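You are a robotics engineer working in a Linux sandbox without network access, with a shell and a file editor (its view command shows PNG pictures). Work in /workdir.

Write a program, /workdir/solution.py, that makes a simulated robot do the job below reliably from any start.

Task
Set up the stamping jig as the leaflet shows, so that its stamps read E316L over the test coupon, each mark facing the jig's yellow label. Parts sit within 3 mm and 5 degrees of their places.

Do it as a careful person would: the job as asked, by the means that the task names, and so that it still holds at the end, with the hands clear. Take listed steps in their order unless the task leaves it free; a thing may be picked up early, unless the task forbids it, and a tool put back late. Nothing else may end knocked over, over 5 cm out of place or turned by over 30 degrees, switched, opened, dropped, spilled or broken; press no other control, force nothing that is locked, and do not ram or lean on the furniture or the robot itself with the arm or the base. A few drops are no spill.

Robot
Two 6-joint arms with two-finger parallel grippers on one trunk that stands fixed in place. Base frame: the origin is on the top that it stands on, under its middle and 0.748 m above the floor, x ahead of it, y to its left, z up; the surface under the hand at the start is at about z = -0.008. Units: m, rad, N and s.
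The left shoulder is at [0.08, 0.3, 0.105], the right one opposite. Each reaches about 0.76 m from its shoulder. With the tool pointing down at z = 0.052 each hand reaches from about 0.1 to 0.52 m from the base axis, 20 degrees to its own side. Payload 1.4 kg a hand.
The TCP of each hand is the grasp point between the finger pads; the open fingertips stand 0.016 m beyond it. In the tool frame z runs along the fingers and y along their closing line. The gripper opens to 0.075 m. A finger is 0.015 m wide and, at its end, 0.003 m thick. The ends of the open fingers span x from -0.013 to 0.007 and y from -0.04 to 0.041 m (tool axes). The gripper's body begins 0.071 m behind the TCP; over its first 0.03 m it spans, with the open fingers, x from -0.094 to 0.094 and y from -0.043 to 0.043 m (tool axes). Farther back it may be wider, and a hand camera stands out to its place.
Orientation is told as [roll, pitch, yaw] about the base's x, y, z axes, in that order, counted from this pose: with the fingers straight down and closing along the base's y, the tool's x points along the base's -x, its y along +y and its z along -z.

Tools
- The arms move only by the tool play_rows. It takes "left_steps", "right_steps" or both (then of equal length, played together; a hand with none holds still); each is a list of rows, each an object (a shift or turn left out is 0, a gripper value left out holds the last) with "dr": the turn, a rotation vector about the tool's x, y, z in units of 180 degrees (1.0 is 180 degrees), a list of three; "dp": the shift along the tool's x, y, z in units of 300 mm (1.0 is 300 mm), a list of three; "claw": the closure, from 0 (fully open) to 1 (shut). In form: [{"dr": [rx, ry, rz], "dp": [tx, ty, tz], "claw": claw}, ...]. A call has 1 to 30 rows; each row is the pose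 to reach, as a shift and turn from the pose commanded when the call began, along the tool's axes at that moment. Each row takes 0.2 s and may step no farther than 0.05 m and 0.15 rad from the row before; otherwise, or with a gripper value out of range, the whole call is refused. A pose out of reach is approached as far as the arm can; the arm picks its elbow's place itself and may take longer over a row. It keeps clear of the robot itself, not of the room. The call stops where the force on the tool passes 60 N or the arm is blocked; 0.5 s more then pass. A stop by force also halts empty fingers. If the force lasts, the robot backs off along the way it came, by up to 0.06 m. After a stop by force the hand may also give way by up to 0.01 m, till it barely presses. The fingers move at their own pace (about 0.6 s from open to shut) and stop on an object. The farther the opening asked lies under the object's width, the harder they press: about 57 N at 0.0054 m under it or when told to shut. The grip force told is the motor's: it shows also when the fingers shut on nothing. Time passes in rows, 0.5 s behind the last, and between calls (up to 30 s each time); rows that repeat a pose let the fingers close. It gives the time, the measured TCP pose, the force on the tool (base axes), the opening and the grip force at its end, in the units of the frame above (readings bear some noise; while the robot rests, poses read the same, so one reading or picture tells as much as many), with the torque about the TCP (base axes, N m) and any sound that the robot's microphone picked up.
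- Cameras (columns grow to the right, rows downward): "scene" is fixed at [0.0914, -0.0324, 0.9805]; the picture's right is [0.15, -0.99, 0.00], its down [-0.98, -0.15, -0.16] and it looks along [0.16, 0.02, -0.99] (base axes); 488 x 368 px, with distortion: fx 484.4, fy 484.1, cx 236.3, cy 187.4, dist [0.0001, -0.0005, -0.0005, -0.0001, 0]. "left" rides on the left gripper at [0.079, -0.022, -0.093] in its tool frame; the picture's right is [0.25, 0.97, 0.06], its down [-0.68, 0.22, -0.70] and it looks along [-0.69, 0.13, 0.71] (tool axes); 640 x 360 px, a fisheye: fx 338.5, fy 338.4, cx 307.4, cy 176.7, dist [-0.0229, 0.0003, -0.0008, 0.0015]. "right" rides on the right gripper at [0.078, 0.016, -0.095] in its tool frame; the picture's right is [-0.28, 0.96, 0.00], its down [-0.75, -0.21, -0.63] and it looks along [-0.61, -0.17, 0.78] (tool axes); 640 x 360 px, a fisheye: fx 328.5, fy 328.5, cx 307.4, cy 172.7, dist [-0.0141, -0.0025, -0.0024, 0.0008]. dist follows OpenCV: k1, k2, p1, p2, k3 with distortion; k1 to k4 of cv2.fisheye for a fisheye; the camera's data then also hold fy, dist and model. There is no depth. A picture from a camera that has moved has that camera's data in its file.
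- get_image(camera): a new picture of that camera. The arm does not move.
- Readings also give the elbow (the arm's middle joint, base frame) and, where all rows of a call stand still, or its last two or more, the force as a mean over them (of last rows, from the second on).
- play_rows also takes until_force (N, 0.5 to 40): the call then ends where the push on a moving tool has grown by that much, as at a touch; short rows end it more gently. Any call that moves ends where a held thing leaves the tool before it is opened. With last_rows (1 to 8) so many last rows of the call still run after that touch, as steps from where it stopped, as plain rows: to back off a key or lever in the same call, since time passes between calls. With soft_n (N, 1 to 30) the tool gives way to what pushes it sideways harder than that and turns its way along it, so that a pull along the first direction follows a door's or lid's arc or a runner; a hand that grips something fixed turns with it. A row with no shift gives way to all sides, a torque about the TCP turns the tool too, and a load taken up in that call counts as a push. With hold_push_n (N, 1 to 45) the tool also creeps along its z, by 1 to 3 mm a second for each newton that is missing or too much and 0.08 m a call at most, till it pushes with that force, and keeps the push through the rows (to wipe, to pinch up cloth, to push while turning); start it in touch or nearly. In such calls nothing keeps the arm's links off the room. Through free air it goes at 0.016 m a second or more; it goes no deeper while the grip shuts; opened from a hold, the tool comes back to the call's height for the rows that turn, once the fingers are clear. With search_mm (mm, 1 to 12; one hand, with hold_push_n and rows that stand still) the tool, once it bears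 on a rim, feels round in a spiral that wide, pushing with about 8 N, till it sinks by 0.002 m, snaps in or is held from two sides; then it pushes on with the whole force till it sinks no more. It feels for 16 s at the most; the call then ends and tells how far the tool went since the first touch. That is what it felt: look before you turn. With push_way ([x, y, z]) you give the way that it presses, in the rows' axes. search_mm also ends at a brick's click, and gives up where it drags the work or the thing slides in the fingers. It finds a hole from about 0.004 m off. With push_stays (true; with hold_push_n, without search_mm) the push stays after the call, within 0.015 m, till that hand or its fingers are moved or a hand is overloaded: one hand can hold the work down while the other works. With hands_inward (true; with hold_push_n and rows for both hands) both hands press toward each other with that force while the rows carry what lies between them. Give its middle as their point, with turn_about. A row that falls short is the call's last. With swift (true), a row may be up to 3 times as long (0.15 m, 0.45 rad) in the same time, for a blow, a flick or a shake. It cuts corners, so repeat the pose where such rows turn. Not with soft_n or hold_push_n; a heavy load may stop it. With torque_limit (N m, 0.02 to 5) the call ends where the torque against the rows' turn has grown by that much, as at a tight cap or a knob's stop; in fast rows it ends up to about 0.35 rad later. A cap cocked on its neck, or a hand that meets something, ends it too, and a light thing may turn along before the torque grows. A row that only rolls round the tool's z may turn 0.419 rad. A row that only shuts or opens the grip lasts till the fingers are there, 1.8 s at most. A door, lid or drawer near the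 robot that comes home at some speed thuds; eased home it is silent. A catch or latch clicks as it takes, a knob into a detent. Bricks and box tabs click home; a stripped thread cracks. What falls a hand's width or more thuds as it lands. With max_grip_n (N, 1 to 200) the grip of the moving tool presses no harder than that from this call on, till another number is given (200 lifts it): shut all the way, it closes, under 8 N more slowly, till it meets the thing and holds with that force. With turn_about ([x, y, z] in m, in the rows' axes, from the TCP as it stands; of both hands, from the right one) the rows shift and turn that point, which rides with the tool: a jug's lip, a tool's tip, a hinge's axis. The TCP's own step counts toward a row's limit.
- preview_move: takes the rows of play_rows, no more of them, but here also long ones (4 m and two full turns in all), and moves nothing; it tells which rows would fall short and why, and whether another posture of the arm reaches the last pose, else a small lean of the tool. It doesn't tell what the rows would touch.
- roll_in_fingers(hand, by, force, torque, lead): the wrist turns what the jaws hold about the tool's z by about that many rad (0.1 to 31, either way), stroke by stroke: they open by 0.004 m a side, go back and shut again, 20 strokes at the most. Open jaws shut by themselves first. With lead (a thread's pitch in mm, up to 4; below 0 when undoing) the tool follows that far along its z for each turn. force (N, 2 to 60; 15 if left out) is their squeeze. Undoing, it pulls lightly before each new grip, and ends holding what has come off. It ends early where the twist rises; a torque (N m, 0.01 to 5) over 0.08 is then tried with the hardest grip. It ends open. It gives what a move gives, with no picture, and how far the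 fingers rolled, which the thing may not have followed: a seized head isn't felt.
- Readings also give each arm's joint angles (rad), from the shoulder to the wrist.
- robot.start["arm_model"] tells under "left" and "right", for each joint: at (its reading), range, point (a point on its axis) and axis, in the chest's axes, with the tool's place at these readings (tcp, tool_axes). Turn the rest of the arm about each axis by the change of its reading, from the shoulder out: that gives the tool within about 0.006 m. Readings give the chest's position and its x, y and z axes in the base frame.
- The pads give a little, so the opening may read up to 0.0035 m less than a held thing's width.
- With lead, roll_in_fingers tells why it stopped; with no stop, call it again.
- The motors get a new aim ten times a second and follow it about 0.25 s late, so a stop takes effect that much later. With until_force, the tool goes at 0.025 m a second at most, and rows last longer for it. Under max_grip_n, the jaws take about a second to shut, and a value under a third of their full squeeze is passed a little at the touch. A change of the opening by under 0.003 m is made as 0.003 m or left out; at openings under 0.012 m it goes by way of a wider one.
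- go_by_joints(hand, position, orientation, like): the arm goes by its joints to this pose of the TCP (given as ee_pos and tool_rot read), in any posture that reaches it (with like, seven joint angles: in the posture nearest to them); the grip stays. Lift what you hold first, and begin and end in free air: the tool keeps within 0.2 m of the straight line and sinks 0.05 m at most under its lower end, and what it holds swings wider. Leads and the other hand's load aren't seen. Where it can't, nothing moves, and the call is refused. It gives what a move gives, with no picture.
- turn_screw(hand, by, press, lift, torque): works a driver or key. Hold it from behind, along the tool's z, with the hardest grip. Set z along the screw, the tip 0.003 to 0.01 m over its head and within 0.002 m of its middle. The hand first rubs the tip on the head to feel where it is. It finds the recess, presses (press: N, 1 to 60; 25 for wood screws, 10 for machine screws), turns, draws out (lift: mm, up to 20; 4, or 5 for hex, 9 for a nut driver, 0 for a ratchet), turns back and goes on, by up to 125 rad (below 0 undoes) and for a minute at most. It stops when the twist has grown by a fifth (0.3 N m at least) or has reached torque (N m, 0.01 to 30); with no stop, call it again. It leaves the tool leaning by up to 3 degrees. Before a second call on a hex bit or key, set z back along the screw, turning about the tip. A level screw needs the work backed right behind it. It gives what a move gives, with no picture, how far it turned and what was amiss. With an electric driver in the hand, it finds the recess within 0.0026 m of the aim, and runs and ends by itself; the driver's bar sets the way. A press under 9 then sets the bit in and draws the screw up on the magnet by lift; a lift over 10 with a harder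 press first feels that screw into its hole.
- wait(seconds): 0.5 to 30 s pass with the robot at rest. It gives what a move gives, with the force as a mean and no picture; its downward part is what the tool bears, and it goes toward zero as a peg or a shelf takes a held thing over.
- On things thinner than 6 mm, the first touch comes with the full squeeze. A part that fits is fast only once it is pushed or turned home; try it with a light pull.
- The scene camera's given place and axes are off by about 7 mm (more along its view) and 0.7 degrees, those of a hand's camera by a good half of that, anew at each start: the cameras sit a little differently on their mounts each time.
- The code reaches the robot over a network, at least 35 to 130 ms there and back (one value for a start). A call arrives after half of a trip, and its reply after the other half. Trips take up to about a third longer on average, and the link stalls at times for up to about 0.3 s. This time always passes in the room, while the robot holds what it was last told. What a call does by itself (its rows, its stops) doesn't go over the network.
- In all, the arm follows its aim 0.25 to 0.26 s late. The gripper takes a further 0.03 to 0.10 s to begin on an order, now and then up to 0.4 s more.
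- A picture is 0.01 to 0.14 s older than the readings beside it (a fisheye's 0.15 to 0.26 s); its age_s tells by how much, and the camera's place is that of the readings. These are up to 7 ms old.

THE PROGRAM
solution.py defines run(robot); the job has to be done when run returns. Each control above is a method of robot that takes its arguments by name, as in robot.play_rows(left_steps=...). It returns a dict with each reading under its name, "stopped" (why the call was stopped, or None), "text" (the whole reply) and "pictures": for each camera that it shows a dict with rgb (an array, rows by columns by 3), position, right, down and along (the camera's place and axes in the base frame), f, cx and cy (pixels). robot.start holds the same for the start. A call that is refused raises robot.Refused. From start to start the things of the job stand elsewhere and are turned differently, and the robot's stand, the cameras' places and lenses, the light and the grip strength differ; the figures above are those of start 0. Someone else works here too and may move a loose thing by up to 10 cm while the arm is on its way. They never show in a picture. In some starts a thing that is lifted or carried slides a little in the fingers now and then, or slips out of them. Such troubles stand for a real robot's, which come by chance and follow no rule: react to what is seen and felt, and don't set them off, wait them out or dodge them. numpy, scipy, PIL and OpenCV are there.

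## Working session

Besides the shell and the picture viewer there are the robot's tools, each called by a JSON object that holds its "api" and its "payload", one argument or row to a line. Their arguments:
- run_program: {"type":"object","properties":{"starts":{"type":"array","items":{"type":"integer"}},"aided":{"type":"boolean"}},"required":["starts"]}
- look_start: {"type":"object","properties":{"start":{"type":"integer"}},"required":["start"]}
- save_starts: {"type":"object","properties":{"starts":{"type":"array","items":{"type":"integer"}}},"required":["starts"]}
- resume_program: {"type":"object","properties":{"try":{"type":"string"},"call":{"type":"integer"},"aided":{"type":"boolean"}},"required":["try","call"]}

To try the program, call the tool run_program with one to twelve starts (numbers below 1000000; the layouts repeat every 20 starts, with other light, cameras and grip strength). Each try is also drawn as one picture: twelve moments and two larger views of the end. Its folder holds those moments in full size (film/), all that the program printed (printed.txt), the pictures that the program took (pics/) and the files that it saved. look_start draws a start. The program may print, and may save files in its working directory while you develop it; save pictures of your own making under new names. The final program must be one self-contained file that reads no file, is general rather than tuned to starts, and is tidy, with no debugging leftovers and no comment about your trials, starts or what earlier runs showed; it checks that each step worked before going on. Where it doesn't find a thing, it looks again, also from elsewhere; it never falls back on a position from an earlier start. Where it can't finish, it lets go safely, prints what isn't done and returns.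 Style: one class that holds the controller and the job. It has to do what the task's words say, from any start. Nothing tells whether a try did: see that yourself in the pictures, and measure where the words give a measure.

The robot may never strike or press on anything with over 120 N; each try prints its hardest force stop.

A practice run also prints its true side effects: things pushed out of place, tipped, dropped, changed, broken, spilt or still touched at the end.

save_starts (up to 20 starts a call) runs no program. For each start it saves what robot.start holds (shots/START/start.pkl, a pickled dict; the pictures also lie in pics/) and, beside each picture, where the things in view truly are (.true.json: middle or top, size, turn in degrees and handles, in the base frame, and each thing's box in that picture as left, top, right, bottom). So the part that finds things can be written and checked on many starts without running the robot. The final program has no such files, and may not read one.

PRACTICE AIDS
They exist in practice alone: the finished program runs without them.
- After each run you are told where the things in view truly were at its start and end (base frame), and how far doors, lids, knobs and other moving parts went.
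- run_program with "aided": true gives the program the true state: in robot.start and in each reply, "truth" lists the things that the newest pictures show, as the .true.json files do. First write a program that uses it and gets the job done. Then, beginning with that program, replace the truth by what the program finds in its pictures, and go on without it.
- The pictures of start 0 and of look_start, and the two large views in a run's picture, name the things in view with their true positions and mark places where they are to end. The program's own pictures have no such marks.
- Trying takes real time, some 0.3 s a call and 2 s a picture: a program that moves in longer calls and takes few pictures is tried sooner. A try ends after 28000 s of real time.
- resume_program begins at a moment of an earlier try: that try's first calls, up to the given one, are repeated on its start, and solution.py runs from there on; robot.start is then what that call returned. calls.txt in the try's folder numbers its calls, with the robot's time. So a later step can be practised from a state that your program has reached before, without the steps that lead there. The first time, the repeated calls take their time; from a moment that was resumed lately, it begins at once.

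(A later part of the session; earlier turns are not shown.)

```bash
cd /workdir && sed -n 1,420p src/g_job.py
```

```text
# ---------------------------------------------------------------- the job

DOWN = frame(axes=np.diag([-1.0, 1.0, -1.0]))   # the tool with its fingers straight down
PAD, FINGERTIP = np.array([0.0, 0.0, 8.0]), np.array([0.0, 0.0, 16.0])
HAND_TIPS = np.vstack([FINGERTIP, hand_corners(0)[0]])   # one of them is the hand's lowest point
CEILING = 145.0   # above the table; nothing in front of the leaflet is as high
FARTHEST = 490.0  # what shows farther ahead is a drawing on the leaflet
AJAR = 34.0       # the fingers' opening when a stamp goes from hand to hand
FOUND = 0.25      # the least score that is believed of a thing found anew,
TRACKED = 0.2     # and of one that is seen where it was expected
PATIENCE = 3600   # seconds,
MOST_STEPS = 90   # and steps, after which the job is given up
# How far to aim against a part's drift, along the tool's x and y, at each try to put it in.
PROBES = np.array([(0, 0), (0.6, 0), (1.2, 0.3), (0, 0.7), (2, 0), (-0.8, 0), (0, -0.7), (0, 1.4),
                   (-1.6, 0)])


def make_thing(name, form, size, spot=None, socket=None, goal=None):
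    """A thing lies loose at a pose, sits in a socket at a seat, or is held by an arm."""
    return Record(name=name, form=form, size=np.array(size), spot=spot, goal=goal, found=False,
                  pose=None, socket=socket, seat=socket and socket.seat, arm=None, held=None,
                  home=None, moves=0, evidence=np.zeros((len(MARKS), 4)), mark=None)


def make_socket(name, holder, place, rim):
    return Record(name=name, holder=holder, seat=level(place), depth=rim - place[2])


def drawback(part, grasp):
    """How far a grasp is off a part's middle, or keeps the other hand from a stamp's head."""
    if part.form is STAMP:
        return abs(grasp[2, 3] - 30) / 10 - 4 * grasp[2, 2]
    return abs(grasp[0, 3]) / 5


def require(condition, trouble):
    """Gives up the current step unless the condition holds."""
    if not condition:
        raise RuntimeError(trouble)


class StampingJigJob:
    """Controls both arms and does the job, looking before and after every step."""

    def __init__(self, robot):
        self.robot = robot
        self.troubles = RuntimeError, ValueError, robot.Refused   # these end a step, not the job
        self.arms = [make_arm(robot.start, hand) for hand in HANDS]
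        self.table, self.scale, self.clock = 0.0, 1.0, 0.0
        self.steps = 0
        self.sightings = []   # for calibration
        self.calibrated = False
        self.jig = make_thing("jig", JIG, (160, 80, PAD_TOP), spot_jig)
        self.block = make_thing("stamp block", BLOCK, (190, 130, BLOCK_TOP), spot_block)
        self.coupon = make_thing("test coupon", COUPON, COUPON_SIZE, spot_coupon,
                                 goal=make_socket("pocket", self.jig, (0, 0, JIG_TOP), PAD_TOP))
        self.bar = make_thing("guide bar", BAR, BAR_SIZE, spot_bar,
                              goal=make_socket("pins", self.jig, (0, 0, PAD_TOP), PIN_TOP))
        self.slots = [make_socket(f"slot {n}", self.block, (*place, SLOT_FLOOR), BLOCK_TOP)
                      for n, place in enumerate(SLOTS)]
        self.holes = [make_socket(f"hole {n}", self.bar, (*place, 0), BAR_SIZE[2])
                      for n, place in enumerate(HOLES)]
        self.stamps = [make_thing(f"stamp from {slot.name}", STAMP, STAMP_SIZE, socket=slot)
                       for slot in self.slots]
        self.things = [self.jig, self.block, self.coupon, self.bar] + self.stamps
        self.read(robot.start)

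    # ------------------------------------------------------------ where things are

    def other(self, arm):
        return next(other for other in self.arms if other is not arm)

    def tool(self, arm):
        return true_tool(arm, arm.angles - arm.slack)

    def pose(self, thing):
        if thing.arm:
            return self.tool(thing.arm) @ thing.held
        if thing.socket:
            return self.pose(thing.socket.holder) @ sized(thing.seat, self.scale)
        return thing.pose

    def pose_in(self, holder, thing):
        if thing is holder:
            return np.eye(4)
        return self.pose_in(holder, thing.socket.holder) @ sized(thing.seat, self.scale)

    def seat_pose(self, socket, quarter=0):
        seat = socket.seat @ level((0, 0, 0), quarter * QUARTER)
        return self.pose(socket.holder) @ sized(seat, self.scale)

    def mouth(self, socket, height=0.0):
        return self.seat_pose(socket) @ frame(UP * (socket.depth * self.scale + height))

    def top_of(self, thing):
        return apply(self.pose(thing), UP * thing.size * self.scale)

    def middle_of(self, thing, pose):
        return apply(pose, UP * thing.size * self.scale / 2)

    def rolled(self, thing, angle):
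        """A roll about the thing's x axis through its middle."""
        return about(UP * thing.size * self.scale / 2, (angle, 0, 0))

    def root(self, thing):
        return self.root(thing.socket.holder) if thing.socket else thing

    def family(self, root):
        return [thing for thing in self.things if self.root(thing) is root]

    def others(self, things):
        names = [thing.name for thing in things]
        return [thing for thing in self.things
                if thing.name not in names and self.root(thing).found]

    def surroundings(self, things, origin=np.eye(4)):
        """All other things as one shape, in the frame with this pose."""
        return joined([placed(thing.form, inv(origin) @ self.pose(thing), self.scale)
                       for thing in self.others(things)] + [shape([], [])])

    def lose(self, part, how):
        """Notes that a part and its holder have to be looked for; gives up the current step."""
        self.root(part).found = part.found = False
        part.pose, part.socket = self.pose(part), None
        part.evidence[:] = 0
        if part.arm:
            self.unload(part.arm)
        raise RuntimeError(f"the {part.name} {how}")

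    def free_sockets(self, part):
        if part.form is not STAMP:
            return [part.goal]
        taken = [stamp.socket.name for stamp in self.stamps if stamp.socket and stamp is not part]
        return [socket for socket in self.slots + self.holes
                if socket.name not in taken and self.root(socket.holder).found]

    # ------------------------------------------------------------ moving

    def read(self, reply):
        """Takes in the readings; gives up the current step if a held part is gone."""
        self.clock = reply["clock"]
        for arm in self.arms:
            angles = np.array(reply[f"{arm.hand}_joint angles"])[JOINTS]
            arm.slack = np.clip(arm.slack + angles - arm.angles, -BACKLASH, BACKLASH)
            arm.angles, arm.opening = angles, reply[f"{arm.hand}_opening"] * 1000
        for arm in self.arms:
            if arm.load and (arm.opening < 5 or "left the tool" in (reply["stopped"] or "")):
                self.lose(arm.load, "has slipped out of the fingers")

    def play(self, arm, aims, claw=None, **options):
        """Plays joint aims as rows; False if they were not played to their end."""
        for first in range(0, len(aims), 30):
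            batch = np.clip(aims[first:first + 30], *(arm.limits + [0.005, -0.005]).T)
            rows = rows_to(arm, batch, claw)
            reply = self.robot.play_rows(**{f"{arm.hand}_steps": rows}, **options)
            arm.aim, angles = batch[-1], np.array(reply[f"{arm.hand}_joint angles"])[JOINTS]
            stopped = (reply["stopped"] or "as far as the arm can" in reply["text"]
                       or abs(angles - arm.aim).max() > 0.25)
            if stopped:
                arm.aim, arm.aim_known = angles, False
            self.read(reply)
            if stopped:
                return False
        return True

    def recover(self, arm):
        """Gets clear after a stop, and makes the command that rows count from known again."""
        if not self.follow(arm, self.way_up(arm, arm.angles)):
            for aside in (0, 40, -40):
                tool = self.tool(arm)
                if self.follow(arm, self.line(arm, tool, frame((40, aside, 10)) @ tool)):
                    break
        tool = read_tool(arm, arm.aim)
        orientation = Rotation.from_matrix((tool @ DOWN)[:3, :3]).as_euler("xyz")
        with contextlib.suppress(self.robot.Refused):
            self.read(self.robot.go_by_joints(
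                hand=arm.hand, position=(tool[:3, 3] / 1000).tolist(),
                orientation=orientation.tolist(), like=np.insert(arm.aim, 2, 0).tolist()))
            arm.aim_known = True

    def follow(self, arm, path, pace=0.09, **options):
        """Goes through joint readings, aiming ahead of them by friction and droop."""
        aims, last = [arm.aim], arm.angles
        for goal in path:
            arm.lead = np.clip(arm.lead + 2 * (goal - last), -arm.friction, arm.friction)
            aim, last = goal + arm.lead + arm.droop, goal
            count = math.ceil(abs(aim - aims[-1]) @ [1, 1, 1, 1, 1, 0.7] / pace + 1e-6)
            aims.extend(np.linspace(aims[-1], aim, count + 1)[1:])
        return self.play(arm, aims[1:] + aims[-1:], **options)

    def arrive(self, arm, path, pace=0.09):
        """Follows a path through free air, and learns the droop from where the arm stops."""
        arrived = self.follow(arm, path, pace)
        if arrived:
            arm.droop = np.clip(arm.droop + 0.4 * (path[-1] - arm.angles), -0.03, 0.03)
        return arrived

    def line(self, arm, start, end):
        """Joint readings along a straight way of the tool."""
        step = untwist(inv(start) @ end)
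        shares = np.linspace(0, 1, math.ceil(norm(step[:3]) / 6 + 1.01))[1:]
        return [angles_for(arm, start @ twist(step * share)) for share in shares]

    def glide(self, arm, tool):
        require(self.arrive(arm, self.line(arm, self.tool(arm), tool), pace=0.05),
                f"the {arm.hand} arm was stopped")

    def grip(self, arm, opening, force=200):
        self.play(arm, [arm.aim] * 2, claw=1 - min(opening / WIDE_OPEN, 1), max_grip_n=force)

    def lowest(self, arm, tool):
        points = list(HAND_TIPS)
        if arm.load:
            points.extend(apply(arm.load.held, outline(arm.load.form) * self.scale))
        return apply(tool, points)[:, 2].min()

    def climb(self, arm, angles, height):
        """The way up by this height: straight, or from the shoulder where the wrist can't."""
        path, count = [angles], math.ceil(height / 12)
        for _ in range(count):
            tool = true_tool(arm, path[-1])
            higher = angles_for(arm, lifted(tool, height / count))
            if leeway(arm, higher) < 0.04:
                reach = max(norm((tool[:3, 3] - arm.points[0])[:2]) - 20, 100)
                higher = path[-1] - np.eye(6)[1] * height / count / reach
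            path.append(higher)
        return path

    def way_up(self, arm, angles):
        missing = self.table + CEILING - self.lowest(arm, true_tool(arm, angles))
        return self.climb(arm, angles, missing)

    def way_out(self, arm, angles):
        """Up above everything and, from between the shoulders, forward."""
        path = self.way_up(arm, angles)
        tool = true_tool(arm, path[-1])
        if tool[0, 3] < 140 and abs(tool[1, 3]) < abs(arm.points[0, 1]):
            forward = self.line(arm, tool, frame((160 - tool[0, 3], 0, 0)) @ tool)[::3]
            path.extend(itertools.takewhile(lambda angles: leeway(arm, angles) > 0.04, forward))
        return path

    def route(self, arm, tool):
        """Up, across above everything, and down to a pose."""
        up, down = self.way_out(arm, arm.angles), self.way_out(arm, angles_for(arm, tool))
        across = [self.way_up(arm, angles)[-1] for angles in np.linspace(up[-1], down[-1], 7)[1:-1]]
        return up + across + down[-1:] * 2 + down[::-1]

    def travel(self, arm, tool):
        arm.parked = False
        if not arm.aim_known:
            self.recover(arm)
        return self.arrive(arm, self.route(arm, tool))

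    def has_free_way(self, arm, tool):
        """Parks the other arm, and asks whether this one would meet the robot on its route."""
        self.park(self.other(arm))
        if not arm.aim_known:
            self.recover(arm)
        route = np.array(self.route(arm, tool))
        rows = rows_to(arm, route[np.linspace(0, len(route) - 1, 30).astype(int)])
        return "would meet" not in self.robot.preview_move(**{f"{arm.hand}_steps": rows})["text"]

    def reach(self, arm, tool):
        require(self.travel(arm, tool), f"the {arm.hand} arm was stopped")

    def park(self, arm):
        if not arm.parked:
            side = np.sign(arm.points[0, 1])
            place = np.r_[arm.points[0, :2] + [160, 105 * side], self.table + CEILING + 20]
            tool = level(place, 0.55 * side) @ DOWN @ about(PAD, (0, -0.2, 0))
            arm.parked = self.travel(arm, tool)

    def freedom(self, arm, tool):
        """The joints' leeway at a pose; none where the mast or the arm itself is in the way."""
        angles, camera = angles_for(arm, tool), (tool @ arm.mount)[:3, 3]
        upper_arm = apply(link_moves(arm.screws, angles - SQUARE_POSTURE)[1],
                          np.linspace(arm.points[1], arm.points[2], 9))
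        clear = (norm(camera[:2]) > 85 and norm(upper_arm - camera).min() > 80
                 and not any(is_near(tool, barred, 15, 12) for barred in arm.barred))
        return leeway(arm, angles) if clear else -1.0

    def keeps_back(self, tool):
        """Whether the hand stays out of the space behind the work, where the leaflet leans."""
        ahead, _, height = apply(tool, HAND_TIPS).T
        return (ahead < 370 + 0.5 * (height - self.table)).all()

    def settle(self, arm, goal, carried, tolerance):
        """Nudges as few joints as will do till a frame that the tool carries is at the goal.

        The joints stick and then jump, so each one that moves adds an error of its own.
        """
        def error(change):
            tool = true_tool(arm, arm.angles - arm.slack + change)
            return untwist(inv(goal) @ tool @ carried) / (tolerance * np.repeat([1, DEG], 3))

        urge = np.zeros(6)
        for nudges in range(20):
            miss = error(0)
            if abs(miss).max() < 1 + nudges / 24:
                return
            if nudges > 4 and norm((miss * tolerance)[:3]) > 6:
                break
            slopes = (error(np.eye(6) * 1e-4) - miss).T / 1e-4
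            options = []
            for used in itertools.product((0, 1), repeat=6):
                moves = np.linalg.lstsq(slopes * used, -miss, rcond=None)[0] * used
                scatter = slopes * np.maximum(SCATTER, 0.003 - abs(moves)) * used
                options.append((norm(miss + slopes @ moves) ** 2 + (scatter ** 2).sum(), moves))
            moves = min(options[1:], key=lambda option: option[0])[1]
            moves /= max(1, abs(moves).sum() / 0.05)
            ways, before = np.sign(moves), arm.angles
            wanted = before + moves + ways * BACKLASH - abs(ways) * arm.slack
            arm.lead, urge = ways * arm.friction, np.where(urge * ways > 0, urge, 0)
            aim = wanted + arm.lead + arm.droop + urge
            rows = np.linspace(arm.aim, aim, 2 + int(abs(aim - arm.aim).sum() / 0.12))[1:]
            require(self.play(arm, [*rows, aim]), f"the {arm.hand} arm was stopped")
            urge = np.where(abs(arm.angles - before) < 0.0011, urge + 0.002 * ways, 0)
            short = np.clip(wanted - arm.angles, -0.004, 0.004)
            arm.droop = arm.droop + 0.15 * short
            arm.friction = np.clip(arm.friction + 0.08 * short * ways, FRICTION / 2, FRICTION * 2)
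        require(norm((miss * tolerance)[:3]) < 6 and abs(miss[:2]).max() < 3,
                f"something is in the way of the {arm.hand} hand")

    # ------------------------------------------------------------ looking

    def take_picture(self, camera):
        return self.robot.get_image(camera=camera)["pictures"][camera]

    def take_view(self, arm):
        view = make_view(self.take_picture(arm.hand), self.tool(arm) @ arm.mount)
        view.hand, view.screens = arm.hand, hand_solids(arm.opening, 1.5)[1:] @ arm.mount
        return view

    def look_pose(self, arm, point, yaw, used):
        """A pose above everything from which the point shows under the fingers, beside a load.

        Where the arm can't do that, it aims a little nearer to the middle of its reach.
        The camera keeps away from the places that were used before.
        """
        eye = arm.mount[:3, 3]
        ray = FINGERTIP + [12, math.copysign(30, eye[1]) if arm.load else 0, 0] - eye
        outward = (point - arm.points[0]) * [1, 1, 0]
        way = outward / norm(outward)
        turns = sorted(grid(range(-180, 180, 15), range(-28, 45, 4)),
                       key=lambda pair: abs(pair[0]) + max(2 * pair[1], -4 * pair[1]))
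        for share, (swing, lean) in itertools.product((0, 0.2, 0.4), turns):
            axes = turn(np.cross(way, UP) * lean * DEG) @ turn(UP * (yaw + swing * DEG))
            tool = frame(point + share * (300 * way - outward), axes) @ DOWN @ frame(-eye)
            missing = self.table + CEILING - self.lowest(arm, tool)
            tool = tool @ frame(ray * missing / (tool[2, :3] @ ray))
            camera = tool @ arm.mount
            if (all(norm(camera[:3, 3] - other) > 60 for other in used) and self.keeps_back(tool)
                    and in_picture(arm.lens, project(arm.lens, apply(inv(camera), point)), 55)
                    and self.freedom(arm, tool) > 0.05 and self.has_free_way(arm, tool)):
                return tool
        return None

    def look_at(self, arm, point, yaw, used=()):
        """Moves so that the camera sees the point, and gives the view; None if it can't."""
        tool = self.look_pose(arm, point, yaw, used)
        if tool is None or not self.travel(arm, tool):
            return None
        if not arm.load and arm.opening < WIDE_OPEN - 5:
            self.grip(arm, WIDE_OPEN)
        return self.take_view(arm)

    def look_around(self, arm, point, swings=(-70, 0, 70)):
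        """Views of a point from several sides, one after the other."""
        bearing, used = math.atan2(*(point - arm.points[0])[1::-1]), []
        for swing in swings:
            if view := self.look_at(arm, point, bearing + swing * DEG, used):
                used.append(view.camera[:3, 3])
                yield view

    def nearest_arm(self, point):
        return min(self.arms, key=lambda arm: (not arm.load, norm(point - arm.points[0])))

    # ------------------------------------------------------------ measuring

    def measure_mount(self, arm, picture):
        told = inv(read_tool(arm, arm.angles)) @ told_camera(picture)
        fit = fit_mount(picture, arm.opening, told)
        arm.mount = inv(fit.seen) if fit else told
        return fit and fit.score > 0.4

    def screens(self, view, things):
        """The solids that may hide these things, in the camera's frame; a load with a margin."""
        return np.concatenate([view.screens] + [
            placed(other.form, inv(view.camera) @ self.pose(other), self.scale).solids
            - [0, 0, 0, 0.8 if other.arm else 0] for other in self.others(things)])

    def fit(self, view, things, pose, prior, least=TRACKED, **search):
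        """Fits the things as one shape, with the first of them near this pose."""
        form = joined([placed(thing.form, self.pose_in(things[0], thing), self.scale)
                       for thing in things])
        fit = match(view, form, pose, prior, self.screens(view, things), **search)
        return fit if fit and fit.score > least else None

    def has_colours(self, view, thing, fit):
        """False if the view shows that the thing's warm and grey points are not so."""
        family = self.family(thing)
        screens = np.concatenate([self.screens(view, family)] + [
            placed(part.form, fit.seen @ self.pose_in(thing, part), self.scale).solids
            for part in family if part is not thing]) - [0, 0, 0, 3]
        seen = [colours_at(view, apply(fit.seen, points * self.scale), screens) + 10
                for points in (thing.form.warms, thing.form.greys)]
        if min(map(len, seen)) < 5:   # at first, only its label tells which way the jig faces
            return self.calibrated or thing is not self.jig
        warm, grey = (np.median(rgb[:, 0] / rgb[:, 2]) for rgb in seen)
        return warm > 1.1 * grey

    def guesses(self, view, thing):
        """Poses of a loose thing that its colours suggest."""
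        foot = self.table + (12 if thing.goal else 0)
        poses = [pose for pose in thing.spot(view, foot, self.scale) if pose[0, 3] < FARTHEST]
        if thing.pose is None or (thing is self.jig and not self.calibrated):
            return poses
        return [pose if pose[:, 0] @ thing.pose[:, 0] > 0 else pose @ HALF_TURN for pose in poses]

    def recognise(self, view, thing, within=None):
```

```bash
cd /workdir && sed -n 421,830p src/g_job.py
```

```text
        """The best fit of a loose thing in the view, within this distance of where it was."""
        def widely(pose):
            eye = apply(inv(pose), view.camera[:3, 3])
            variants = [np.r_[eye * nearer, 0, pitch * DEG, yaw * DEG]
                        for nearer in (-0.1, -0.05, 0, 0.05, 0.1) for yaw in (-8, -4, 0, 4, 8)
                        for pitch in ((-14, -7, 0, 7, 14) if thing.goal else (0,))]
            prior = spread(18, (3, 8 if thing.goal else 3, 8))
            return self.fit(view, family, pose, prior, reach=WIDEST_REACH, variants=variants)

        def stands_as_before(pose):
            on_table = level(np.r_[pose[:2, 3], self.table], yaw_of(pose))
            return is_near(pose, on_table, 16, 4.5) and pose[:, 0] @ thing.pose[:, 0] > 0

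        def is_plausible(fit):
            return (fit.score > FOUND and fit.pose[0, 3] < FARTHEST
                    and self.has_colours(view, thing, fit)
                    and (thing.goal or not self.calibrated or stands_as_before(fit.pose))
                    and (within is None or is_near(fit.pose, thing.pose, within, 100)))

        family, poses = self.family(thing), self.guesses(view, thing)
        if thing.pose is not None:
            poses = [pose for pose in [thing.pose] + poses
                     if within is None or is_near(pose, thing.pose, within, 181)]
        if thing is self.bar and within is None:   # it may have fallen on its side
            roll = self.rolled(thing, QUARTER)
            poses += [pose @ (roll if pose[2, 2] > 0.7 else inv(roll)) for pose in poses]
        fits = [widely(pose) for pose in poses]
        if any(fits):
            twins = [best_of(fits).pose @ sized(twin, self.scale) for twin in thing.form.twins]
            fits += [self.fit(view, family, pose, spread(4, 2)) for pose in twins]
        return best_of(fit for fit in fits if fit and is_plausible(fit))

    def track(self, view, thing, least=TRACKED, unsure=(5, 5, 3)):
        """Fits a loose thing near where it was; the jig and the block stand level."""
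        expected = thing.pose if thing.goal else level(thing.pose[:3, 3], yaw_of(thing.pose))
        tilt = 1.5 if thing.goal else 0.5
        variants = [np.r_[0, 0, z, 0, 0, yaw * DEG] for z in (-4, 0, 4) for yaw in (-2, 0, 2)]
        return self.fit(view, self.family(thing), expected, spread(unsure, (tilt, tilt, 2)),
                        least, reach=20, variants=variants)

    def see_loose(self, view, thing, widely):
        """Measures a loose thing; gives up the current step if it has been moved."""
        blinkered = self.bar.arm and not widely   # the bar hides the ends of what is under it
        fit = self.track(view, thing, unsure=1.2) if blinkered else self.track(view, thing)
        if fit and thing is self.coupon and not self.has_colours(view, thing, fit):
            fit = None
        if widely or not fit:
            elsewhere = self.recognise(view, thing, within=140)
            if elsewhere and (not fit or elsewhere.score > fit.score + 0.05):
                fit = best_of([fit, elsewhere])
        thing.found = bool(fit) and is_near(thing.pose, fit.pose, 15, 12)
        if fit:
            thing.pose = fit.pose
        require(thing.found, f"the {thing.name} is not where it was")

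    def see_seated(self, view, part, maybe_high=False):
        """Measures how a part sits in its socket: right down, or maybe caught higher up."""
        if part.socket.holder is self.block:
            place, angle = (0.9, 0.9, 6 if maybe_high else 0.7), (2, 2, 4)
        elif part.form is STAMP:
            place, angle = (0.4, 0.4, 6 if maybe_high else 0.7), (0.7, 0.7, 1.5)
        elif maybe_high:
            place, angle = (1.5, 1, 5), (5 if part.form is COUPON else 1, 4, 1)
        else:
            place, angle = (0.4, 0.4, 0.3), (0.2, 0.2, 0.3)
        nominal = self.seat_pose(part.socket)
        fit = self.fit(view, [part], nominal, spread(place, angle), reach=16 if maybe_high else 8,
                       variants=[untwist(inv(nominal) @ self.pose(part))])
        if fit:
            part.seat = sized(inv(self.pose(part.socket.holder)) @ fit.pose, 1 / self.scale)
        return fit

    def see(self, view, thing, widely=False):
        """Measures a thing, and first what it sits in; False if it does not show in there."""
        require(view, f"the {thing.name} can't be looked at")
        if thing.socket:
            self.see(view, thing.socket.holder, widely)
            return bool(self.see_seated(view, thing, maybe_high=not self.sits(thing)))
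        if thing.form is STAMP:
            thing.pose = self.fit_fallen([view], thing, thing.pose, (2, 1)).pose
        else:
            self.see_loose(view, thing, widely)
        return True

    def see_load(self, view, arm, swing=12):
        """Measures how the held part lies in the fingers; it may have slid, or swung so far."""
        part, pose = arm.load, self.pose(arm.load)
        lean = math.atan2(*-self.tool(arm)[2, :3:2])
        plumb = inv(part.held) @ frame(PAD, turn([0, lean, 0]))   # between the pads, z downward
        pivot = plumb[:3, 3], plumb[:3, :3]
        angles = np.arange(-swing, swing + 1, 4) * DEG
        slides = [untwist(plumb @ frame((x, 0, z), turn([0, angle, 0])) @ inv(plumb))
                  for x, z, angle in grid((-4, 0, 4), range(-4, 29, 4), angles)]
        firm = self.fit(view, [part], pose, spread((1, 0.4, 1), (0.5, 0.7, 0.5), *pivot), reach=6)
        slid = self.fit(view, [part], pose, spread((2, 0.5, 12), (0.7, swing / 4, 0.7), *pivot),
                        reach=6, variants=slides, tries=6)
        fit = firm or slid
        if slid and slid.score > fit.score + 0.05 and slid.merit > fit.merit + 3:
            fit = slid
        if fit:
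            part.held = arm.mount @ fit.seen
        return fit

    def read_stamp(self, view, stamp):
        """Adds what the stamp's top shows to the evidence of its mark; False if it is hidden."""
        fit = self.see_seated(view, stamp)
        if not fit:
            return False
        rim = apply(fit.seen, np.array(square(0, 0, STAMP_SIZE[2], 5))[:, 0] * self.scale)
        if len(colours_at(view, rim, self.screens(view, [stamp]))) < len(rim):
            return False
        area = cv2.contourArea(project(view.picture, rim).astype(np.float32))
        stamp.evidence += area * read_mark(view, fit.seen, self.scale)
        return True

    # ------------------------------------------------------------ finding

    def scene_guesses(self, thing):
        """Places that the scene camera suggests, now and as things stood at first."""
        for arm in self.arms:
            self.park(arm)
        pictures = self.take_picture("scene"), self.robot.start["pictures"]["scene"]
        guesses = [self.guesses(make_view(picture, told_camera(picture)), thing)
                   for picture in pictures]
        poses = itertools.chain(*itertools.zip_longest(*guesses))
        return [pose[:2, 3] for pose in poses if pose is not None]

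    def places_to_look(self, thing):
        """Where the thing was last, then what the scene camera suggests, then all the bench."""
        hints = [hint.pose[:2, 3] for hint in [thing] + [self.bar] * (thing is self.coupon)
                 if hint.pose is not None]
        yield from hints
        if thing.spot:
            yield from self.scene_guesses(thing)
        yield from sorted(grid((190, 330), (0, 150, 300, -150, -300)),
                          key=lambda place: sum(norm(hint - place) for hint in hints))

    def locate(self, thing):
        """Looks for a loose thing in one place after the other."""
        find = self.find_stamp if thing.form is STAMP else self.find_at
        visited = []
        for place in self.places_to_look(thing):
            place = np.r_[place, self.table + 25]
            if all(norm(place - other) > 50 for other in visited):
                visited.append(place)
                thing.found = find(self.nearest_arm(place), place, thing)
                if thing.found:
                    return
        self.jig.found = self.block.found = False   # it may have gone along with one of them
        raise RuntimeError(f"the {thing.name} was not found")

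    def find_at(self, arm, place, thing):
        """Looks for a thing around a place, and believes it when two views agree."""
        poses = []
        for swing in (0, 40, -40):
            view = next(self.look_around(arm, place, [swing]), None)
            fit = view and self.recognise(view, thing)
            if fit:
                thing.pose = fit.pose
                if any(is_near(pose, fit.pose, 15 if self.sightings else 50, 12) for pose in poses):
                    return True
                place = self.top_of(thing)
                poses.append(fit.pose)
            elif swing and not poses:
                break
        return False

    def fit_fallen(self, views, stamp, pose, deviations):
        """Fits a loose stamp to one view after the other; the second round gives the merit."""
        middle = UP * stamp.size * self.scale / 2
        prior, scores = spread(*deviations, middle), []
        for view in views * 2:
            fit = self.fit(view, [stamp], pose, prior, reach=10)
            scores.append(fit.score if fit else 0.1)
            if fit:
                pose = fit.pose
                prior = inv(inv(prior + fit.firmness) + inv(spread(2.5, (1, 1, 0.2), middle)))
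        return Record(pose=pose, merit=np.mean(scores[len(views):]))

    def caught_poses(self, views, screens, socket):
        """The poses of a stamp in a socket, upright or jammed, that best match the views' edges."""
        form = placed(STAMP, scale=self.scale)

        def caught(lean):
            depth = min(socket.depth, 180 / max(*np.abs(lean), 1))
            seat = frame(UP * socket.depth, turn(np.r_[lean, 0] * DEG)) @ frame(-UP * depth)
            return self.seat_pose(socket) @ sized(seat, self.scale)

        def votes(pose):
            return sum(score for view, solids in zip(views, screens) for score, _ in
                       likely_shifts(view, form, inv(view.camera) @ pose, solids, 4)[:1])

        leans = range(-45, 46, 5) if socket.holder is self.block else (-25, -15, 0, 15, 25)
        return [caught((0, 0))] + sorted(map(caught, grid(leans, leans)), key=votes)[-2:]

    def clearances(self, stamp, pose):
        """How near each half of a stamp's axis comes to the table or to any other thing."""
        axis = pose @ np.array([(0, 0, z * self.scale, 1) for z in np.linspace(4, 76, 14)]).T
        gaps = (self.surroundings([stamp]).solids @ axis).max(1)
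        return np.vstack([gaps, axis[2] - self.table]).min(0).reshape(2, -1).min(1)

    def recognise_stamp(self, views, stamp, place):
        """The stamp's likeliest pose near a place: in a free socket, lying or leaning."""
        screens = [self.screens(view, [stamp]) for view in views]
        paint = list(MARKS.values())[stamp.mark][0]
        fits = [self.fit_fallen(views, stamp, pose, (2, (3, 3, 4)))
                for socket in self.free_sockets(stamp)
                if norm(self.seat_pose(socket)[:2, 3] - place[:2]) < 110
                for pose in self.caught_poses(views, screens, socket)]
        caught = len(fits)
        for pose in spot_stamp(views, screens, paint, np.r_[place[:2], self.table], self.scale):
            if abs(pose[2, 2]) > 0.25:
                starts = [(UP * roll * DEG, (6, 6, 6)) for roll in (0, 30, -30)]
            else:
                starts = [((0, 0, 0), (6, 6, 1)), ((0, pose[2, 2], 0), (6, 1.5, 1))]
            fits += [self.fit_fallen(views, stamp, pose @ about(UP * 50, vector), (3, play))
                     for vector, play in starts]
        poses = np.array([fit.pose for fit in fits])
        core = np.array(grid((-3, 3), (-3, 3), (6, 14, 22, 30, 43, 51, 59, 67, 75)))
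        steel, painted = colour_votes(views, screens, paint,
                                      np.array([apply(pose, core * self.scale) for pose in poses]))
        heads, shanks = painted[:, core[:, 2] > SHANK].mean(1), steel[:, core[:, 2] < SHANK].mean(1)
        for number, (fit, colours) in enumerate(zip(fits, two_tone(heads, shanks, poses))):
            resting = np.interp(self.clearances(stamp, fit.pose), (-3, 1, 10, 16), (0, 1, 1, 0.65))
            ahead, _, height = self.middle_of(stamp, fit.pose) - self.table * UP
            if number < caught:
                fit.colours = heads[number] ** 0.4 * (resting[1] > 0.6)   # its sides are in shade
            else:
                fit.colours = colours * resting.prod() * (ahead + height < FARTHEST)
        return max(fits, key=lambda fit: (fit.merit - 0.12) * fit.colours)

    def find_stamp(self, arm, place, stamp):
        """Looks for a fallen stamp around a place, and believes it when seen from close by."""
        for _ in range(3):
            views = list(self.look_around(arm, place))
            for view, holder in grid(views, (self.jig, self.block)):
                if fit := self.track(view, holder, FOUND):
                    holder.pose = fit.pose
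            fit = len(views) > 1 and self.recognise_stamp(views, stamp, place)
            if not fit or fit.merit * fit.colours < 0.07:
                break
            middle = self.middle_of(stamp, fit.pose)
            if norm((middle - place)[:2]) < 45:
                if fit.merit < TRACKED or fit.merit * fit.colours < 0.1:
                    break
                stamp.pose = fit.pose
                for socket in self.free_sockets(stamp):
                    offset = inv(self.seat_pose(socket)) @ fit.pose
                    if norm(offset[:3, 3]) < 7 and offset[2, 2] > 0.98:
                        stamp.socket, stamp.seat = socket, socket.seat
                return True
            place = middle
        return False

    def survey(self, arm, thing, swings=(-70, 0, 70)):
        """Looks at the jig or the block from several sides, which calibrates the arm."""
        for view in self.look_around(arm, self.top_of(thing), swings):
            fit = self.recognise(view, thing)
            if not fit:
                continue
            thing.moves += not is_near(thing.pose, fit.pose, 30, 14)
            seen = sized(fit.seen, 1 / self.scale)
            self.sightings.append(Record(key=(thing.name, thing.moves), arm=arm, pose=fit.pose,
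                                         angles=arm.angles - arm.slack, seen=seen,
                                         firmness=fit.firmness))
            self.table, self.scale = calibrate(self.arms, self.sightings, self.table, self.scale)
            view.camera = self.tool(arm) @ arm.mount
            thing.pose = view.camera @ sized(seen, self.scale)
            for stamp in self.family(thing)[1:]:
                self.read_stamp(view, stamp)

    def identify_stamps(self):
        """Names the stamps by their marks, of which each occurs once; False if in doubt."""
        scores = np.array([stamp.evidence.max(1) for stamp in self.stamps])
        marks = linear_sum_assignment(-scores)[1]
        signs = [list(MARKS)[mark] for mark in marks]
        if any(sign in TEXT and row[mark] <= max(0, 0.9 * row.max())
               for sign, mark, row in zip(signs, marks, scores)):
            return False
        for stamp, mark, sign in zip(self.stamps, marks, signs):
            stamp.name, stamp.mark = f"stamp {sign}", mark
            stamp.goal = self.holes[TEXT.index(sign)] if sign in TEXT else None
        return True

    # ------------------------------------------------------------ planning

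    def grasps(self, part):
        """Poses of the tool in the part's frame."""
        quarters, depths = (range(4), (9, 17, 25)) if part.form is STAMP else ((0, 2), (10,))
        ahead = 16 if part.form is COUPON else 0   # off the middle, so the camera sees both ends
        for quarter, depth, tilt in grid(quarters, depths, np.arange(-25, 26, 5) * DEG):
            height = max(part.size[2] * self.scale - depth, 9.5 + 6 * abs(math.sin(tilt)))
            yield (level(UP * height, quarter * QUARTER) @ DOWN
                   @ frame((ahead, 0, 0), turn([0, tilt, 0])) @ frame(-PAD))

    def width(self, part, grasp):
        """The part's width between the pads."""
        return part.size[2 if abs(grasp[2, 1]) > 0.7 else 1] * self.scale

    def bite(self, part, grasp):
        """How far the pads reach down a part's sides, which is how far it may slide in them."""
        return np.clip(part.size[2] * self.scale - apply(grasp, PAD)[2], 8, 25)

    def cross_grasps(self, part):
        """Further poses of the tool, for a part that has fallen: along it, and from its sides."""
        if part.form is not STAMP:
            return [frame((along, 0, 0)) @ self.rolled(part, roll) @ grasp
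                    for along, roll, grasp in grid((-40, 0, 40), (-QUARTER, 0, QUARTER),
                                                   self.grasps(part))]
        tilts = np.outer((-1, 1), (60, 75, 90, 105, 120)).ravel() * DEG
        return [level(UP * height * self.scale, quarter * QUARTER) @ DOWN
                @ frame(axes=turn([0, tilt, 0])) @ frame(-PAD - UP * (3 + 6 * abs(math.cos(tilt))))
                for quarter, height, tilt in grid(range(4), range(12, 69, 14), tilts)]

    def goal_quarters(self, part):
        """The quarter turns in which the part is right; none for a stamp that is unread."""
        if part.form is not STAMP:
            return [0, 2]
        return [-part.evidence[part.mark].argmax() % 4] if part.evidence.any() else []

    def touches(self, points, tool, opening, margin):
        faces = hand_solids(opening, margin) @ inv(tool)
        return (faces[..., :3] @ points.T < -faces[..., 3:]).all(1).any()

    def free_opening(self, width, tool, points):
        """The widest useful opening at which the fingers are clear of other things."""
        return width + next((extra for extra in (26, 12)
                             if not self.touches(points, tool, width + extra, 2)), 4)

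    def obstacles(self, part):
        return outline(self.surroundings([part]))

    def strain(self, arm, part, grasp, pose, points, short=0.0):
        """How awkward it is to hold the part at this pose and to lift it out; inf if it can't be.

        Only the very fingertips may meet a neighbour, when they are less than short above the pose.
        """
        tool, width, bite = pose @ grasp, self.width(part, grasp), self.bite(part, grasp)
        lean = norm(tool[:3, 2] + UP)
        if lean > 0.9 or apply(tool, HAND_TIPS[1:])[:, 2].min() < self.table + 10:
            return math.inf
        tight = self.touches(points, tool, width, 0.8)
        if tight and (bite > 10 or self.touches(points, tool, width, -2.5)
                      or self.touches(points, lifted(tool, short), width, 0.8)):
            return math.inf
        room = min(self.freedom(arm, lifted(tool, height)) for height in (0, 34))
        mishaps = sum(is_near(tool, mishap, 20, 12) for mishap in arm.mishaps)
        if room < 0.05 or mishaps > 1:
            return math.inf
        foot = corners(-part.size / 2, part.size / 2)[::2] * [self.scale, self.scale, 0]
        pixels = project(arm.lens, apply(inv(grasp @ arm.mount), foot))
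        return ((lean / 0.3) ** 2 + 0.15 / room + tight + (25 - bite) / 7 + 1.5 * mishaps
                + 6 / (self.free_opening(width, tool, points) - width)
                + (not in_picture(arm.lens, pixels, 15).all()))

    def holds(self, part, grasps, points):
        """The ways to take the part where it is."""
        holds = [Record(cost=self.strain(arm, part, grasp, self.pose(part), points),
                        arm=arm, grasp=grasp, socket=None) for grasp in grasps for arm in self.arms]
        return [hold for hold in holds if hold.cost < math.inf]

    def rests(self, part):
        """The free sockets and quarter turns in which a stamp can be left standing."""
        return [Record(cost=2 * (socket.holder is self.bar), socket=socket, quarter=quarter)
                for socket in self.free_sockets(part) for quarter in range(4) if part.form is STAMP]

    def cheapest(self, part, holds, stops, points):
        """A list of the best move with one of the holds to one of the stops, if there is one."""
        moves = [Record(cost=hold.cost + stop.cost + self.strain(
            hold.arm, part, hold.grasp, self.seat_pose(stop.socket, stop.quarter), points, short=8),
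            arm=hold.arm, grasp=hold.grasp, socket=stop.socket, quarter=stop.quarter)
            for hold in holds for stop in stops]
        return sorted((move for move in moves if move.cost < math.inf), key=lambda m: m.cost)[:1]

    def moves_to(self, part, stops, points):
        """For each arm and grasp, the best move to one of the stops."""
        return [move for arm in self.arms for grasp in self.grasps(part) for move in
                self.cheapest(part, [Record(cost=0, arm=arm, grasp=grasp)], stops, points)]

    def plan(self, part, to_rest=False):
        """The next move of a part toward its goal; of an unread stamp, to any rest.

        A stamp that no grasp takes to its goal goes there by way of rests.
        """
        points, quarters = self.obstacles(part), self.goal_quarters(part)
        if part.arm:   # a hold that is nearly the one that was planned counts as that one
            holds = [Record(cost=0, arm=part.arm, grasp=grasp)
                     for grasp in (inv(part.held), *self.grasps(part))
                     if is_near(grasp, inv(part.held), 3.5, 4)]
        else:
            holds = self.holds(part, self.grasps(part), points)
        if to_rest or not quarters or not holds:
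            return next(iter(self.cheapest(part, holds, self.rests(part), points)), None)
        stops = [Record(cost=0, socket=socket, quarter=quarter) for quarter in quarters
                 for socket in self.free_sockets(part) if socket is part.goal]
        for _ in range(3):
            for move in self.cheapest(part, holds, stops, points):
                return move
            onward = self.moves_to(part, stops, points)
            stops = [move for rest in self.rests(part)
                     for move in self.cheapest(part, onward, [rest], points)]
        return None

    def plan_rescue(self, part):
        """The best hold on a fallen part; if need be askew, which turns it as the fingers shut."""
        def is_astride(hold):
            tool = part.pose @ hold.grasp
            opening = self.free_opening(self.width(part, hold.grasp), tool, points)
            return not self.touches(outline(part.form) * self.scale, hold.grasp, opening, 1.5)
```

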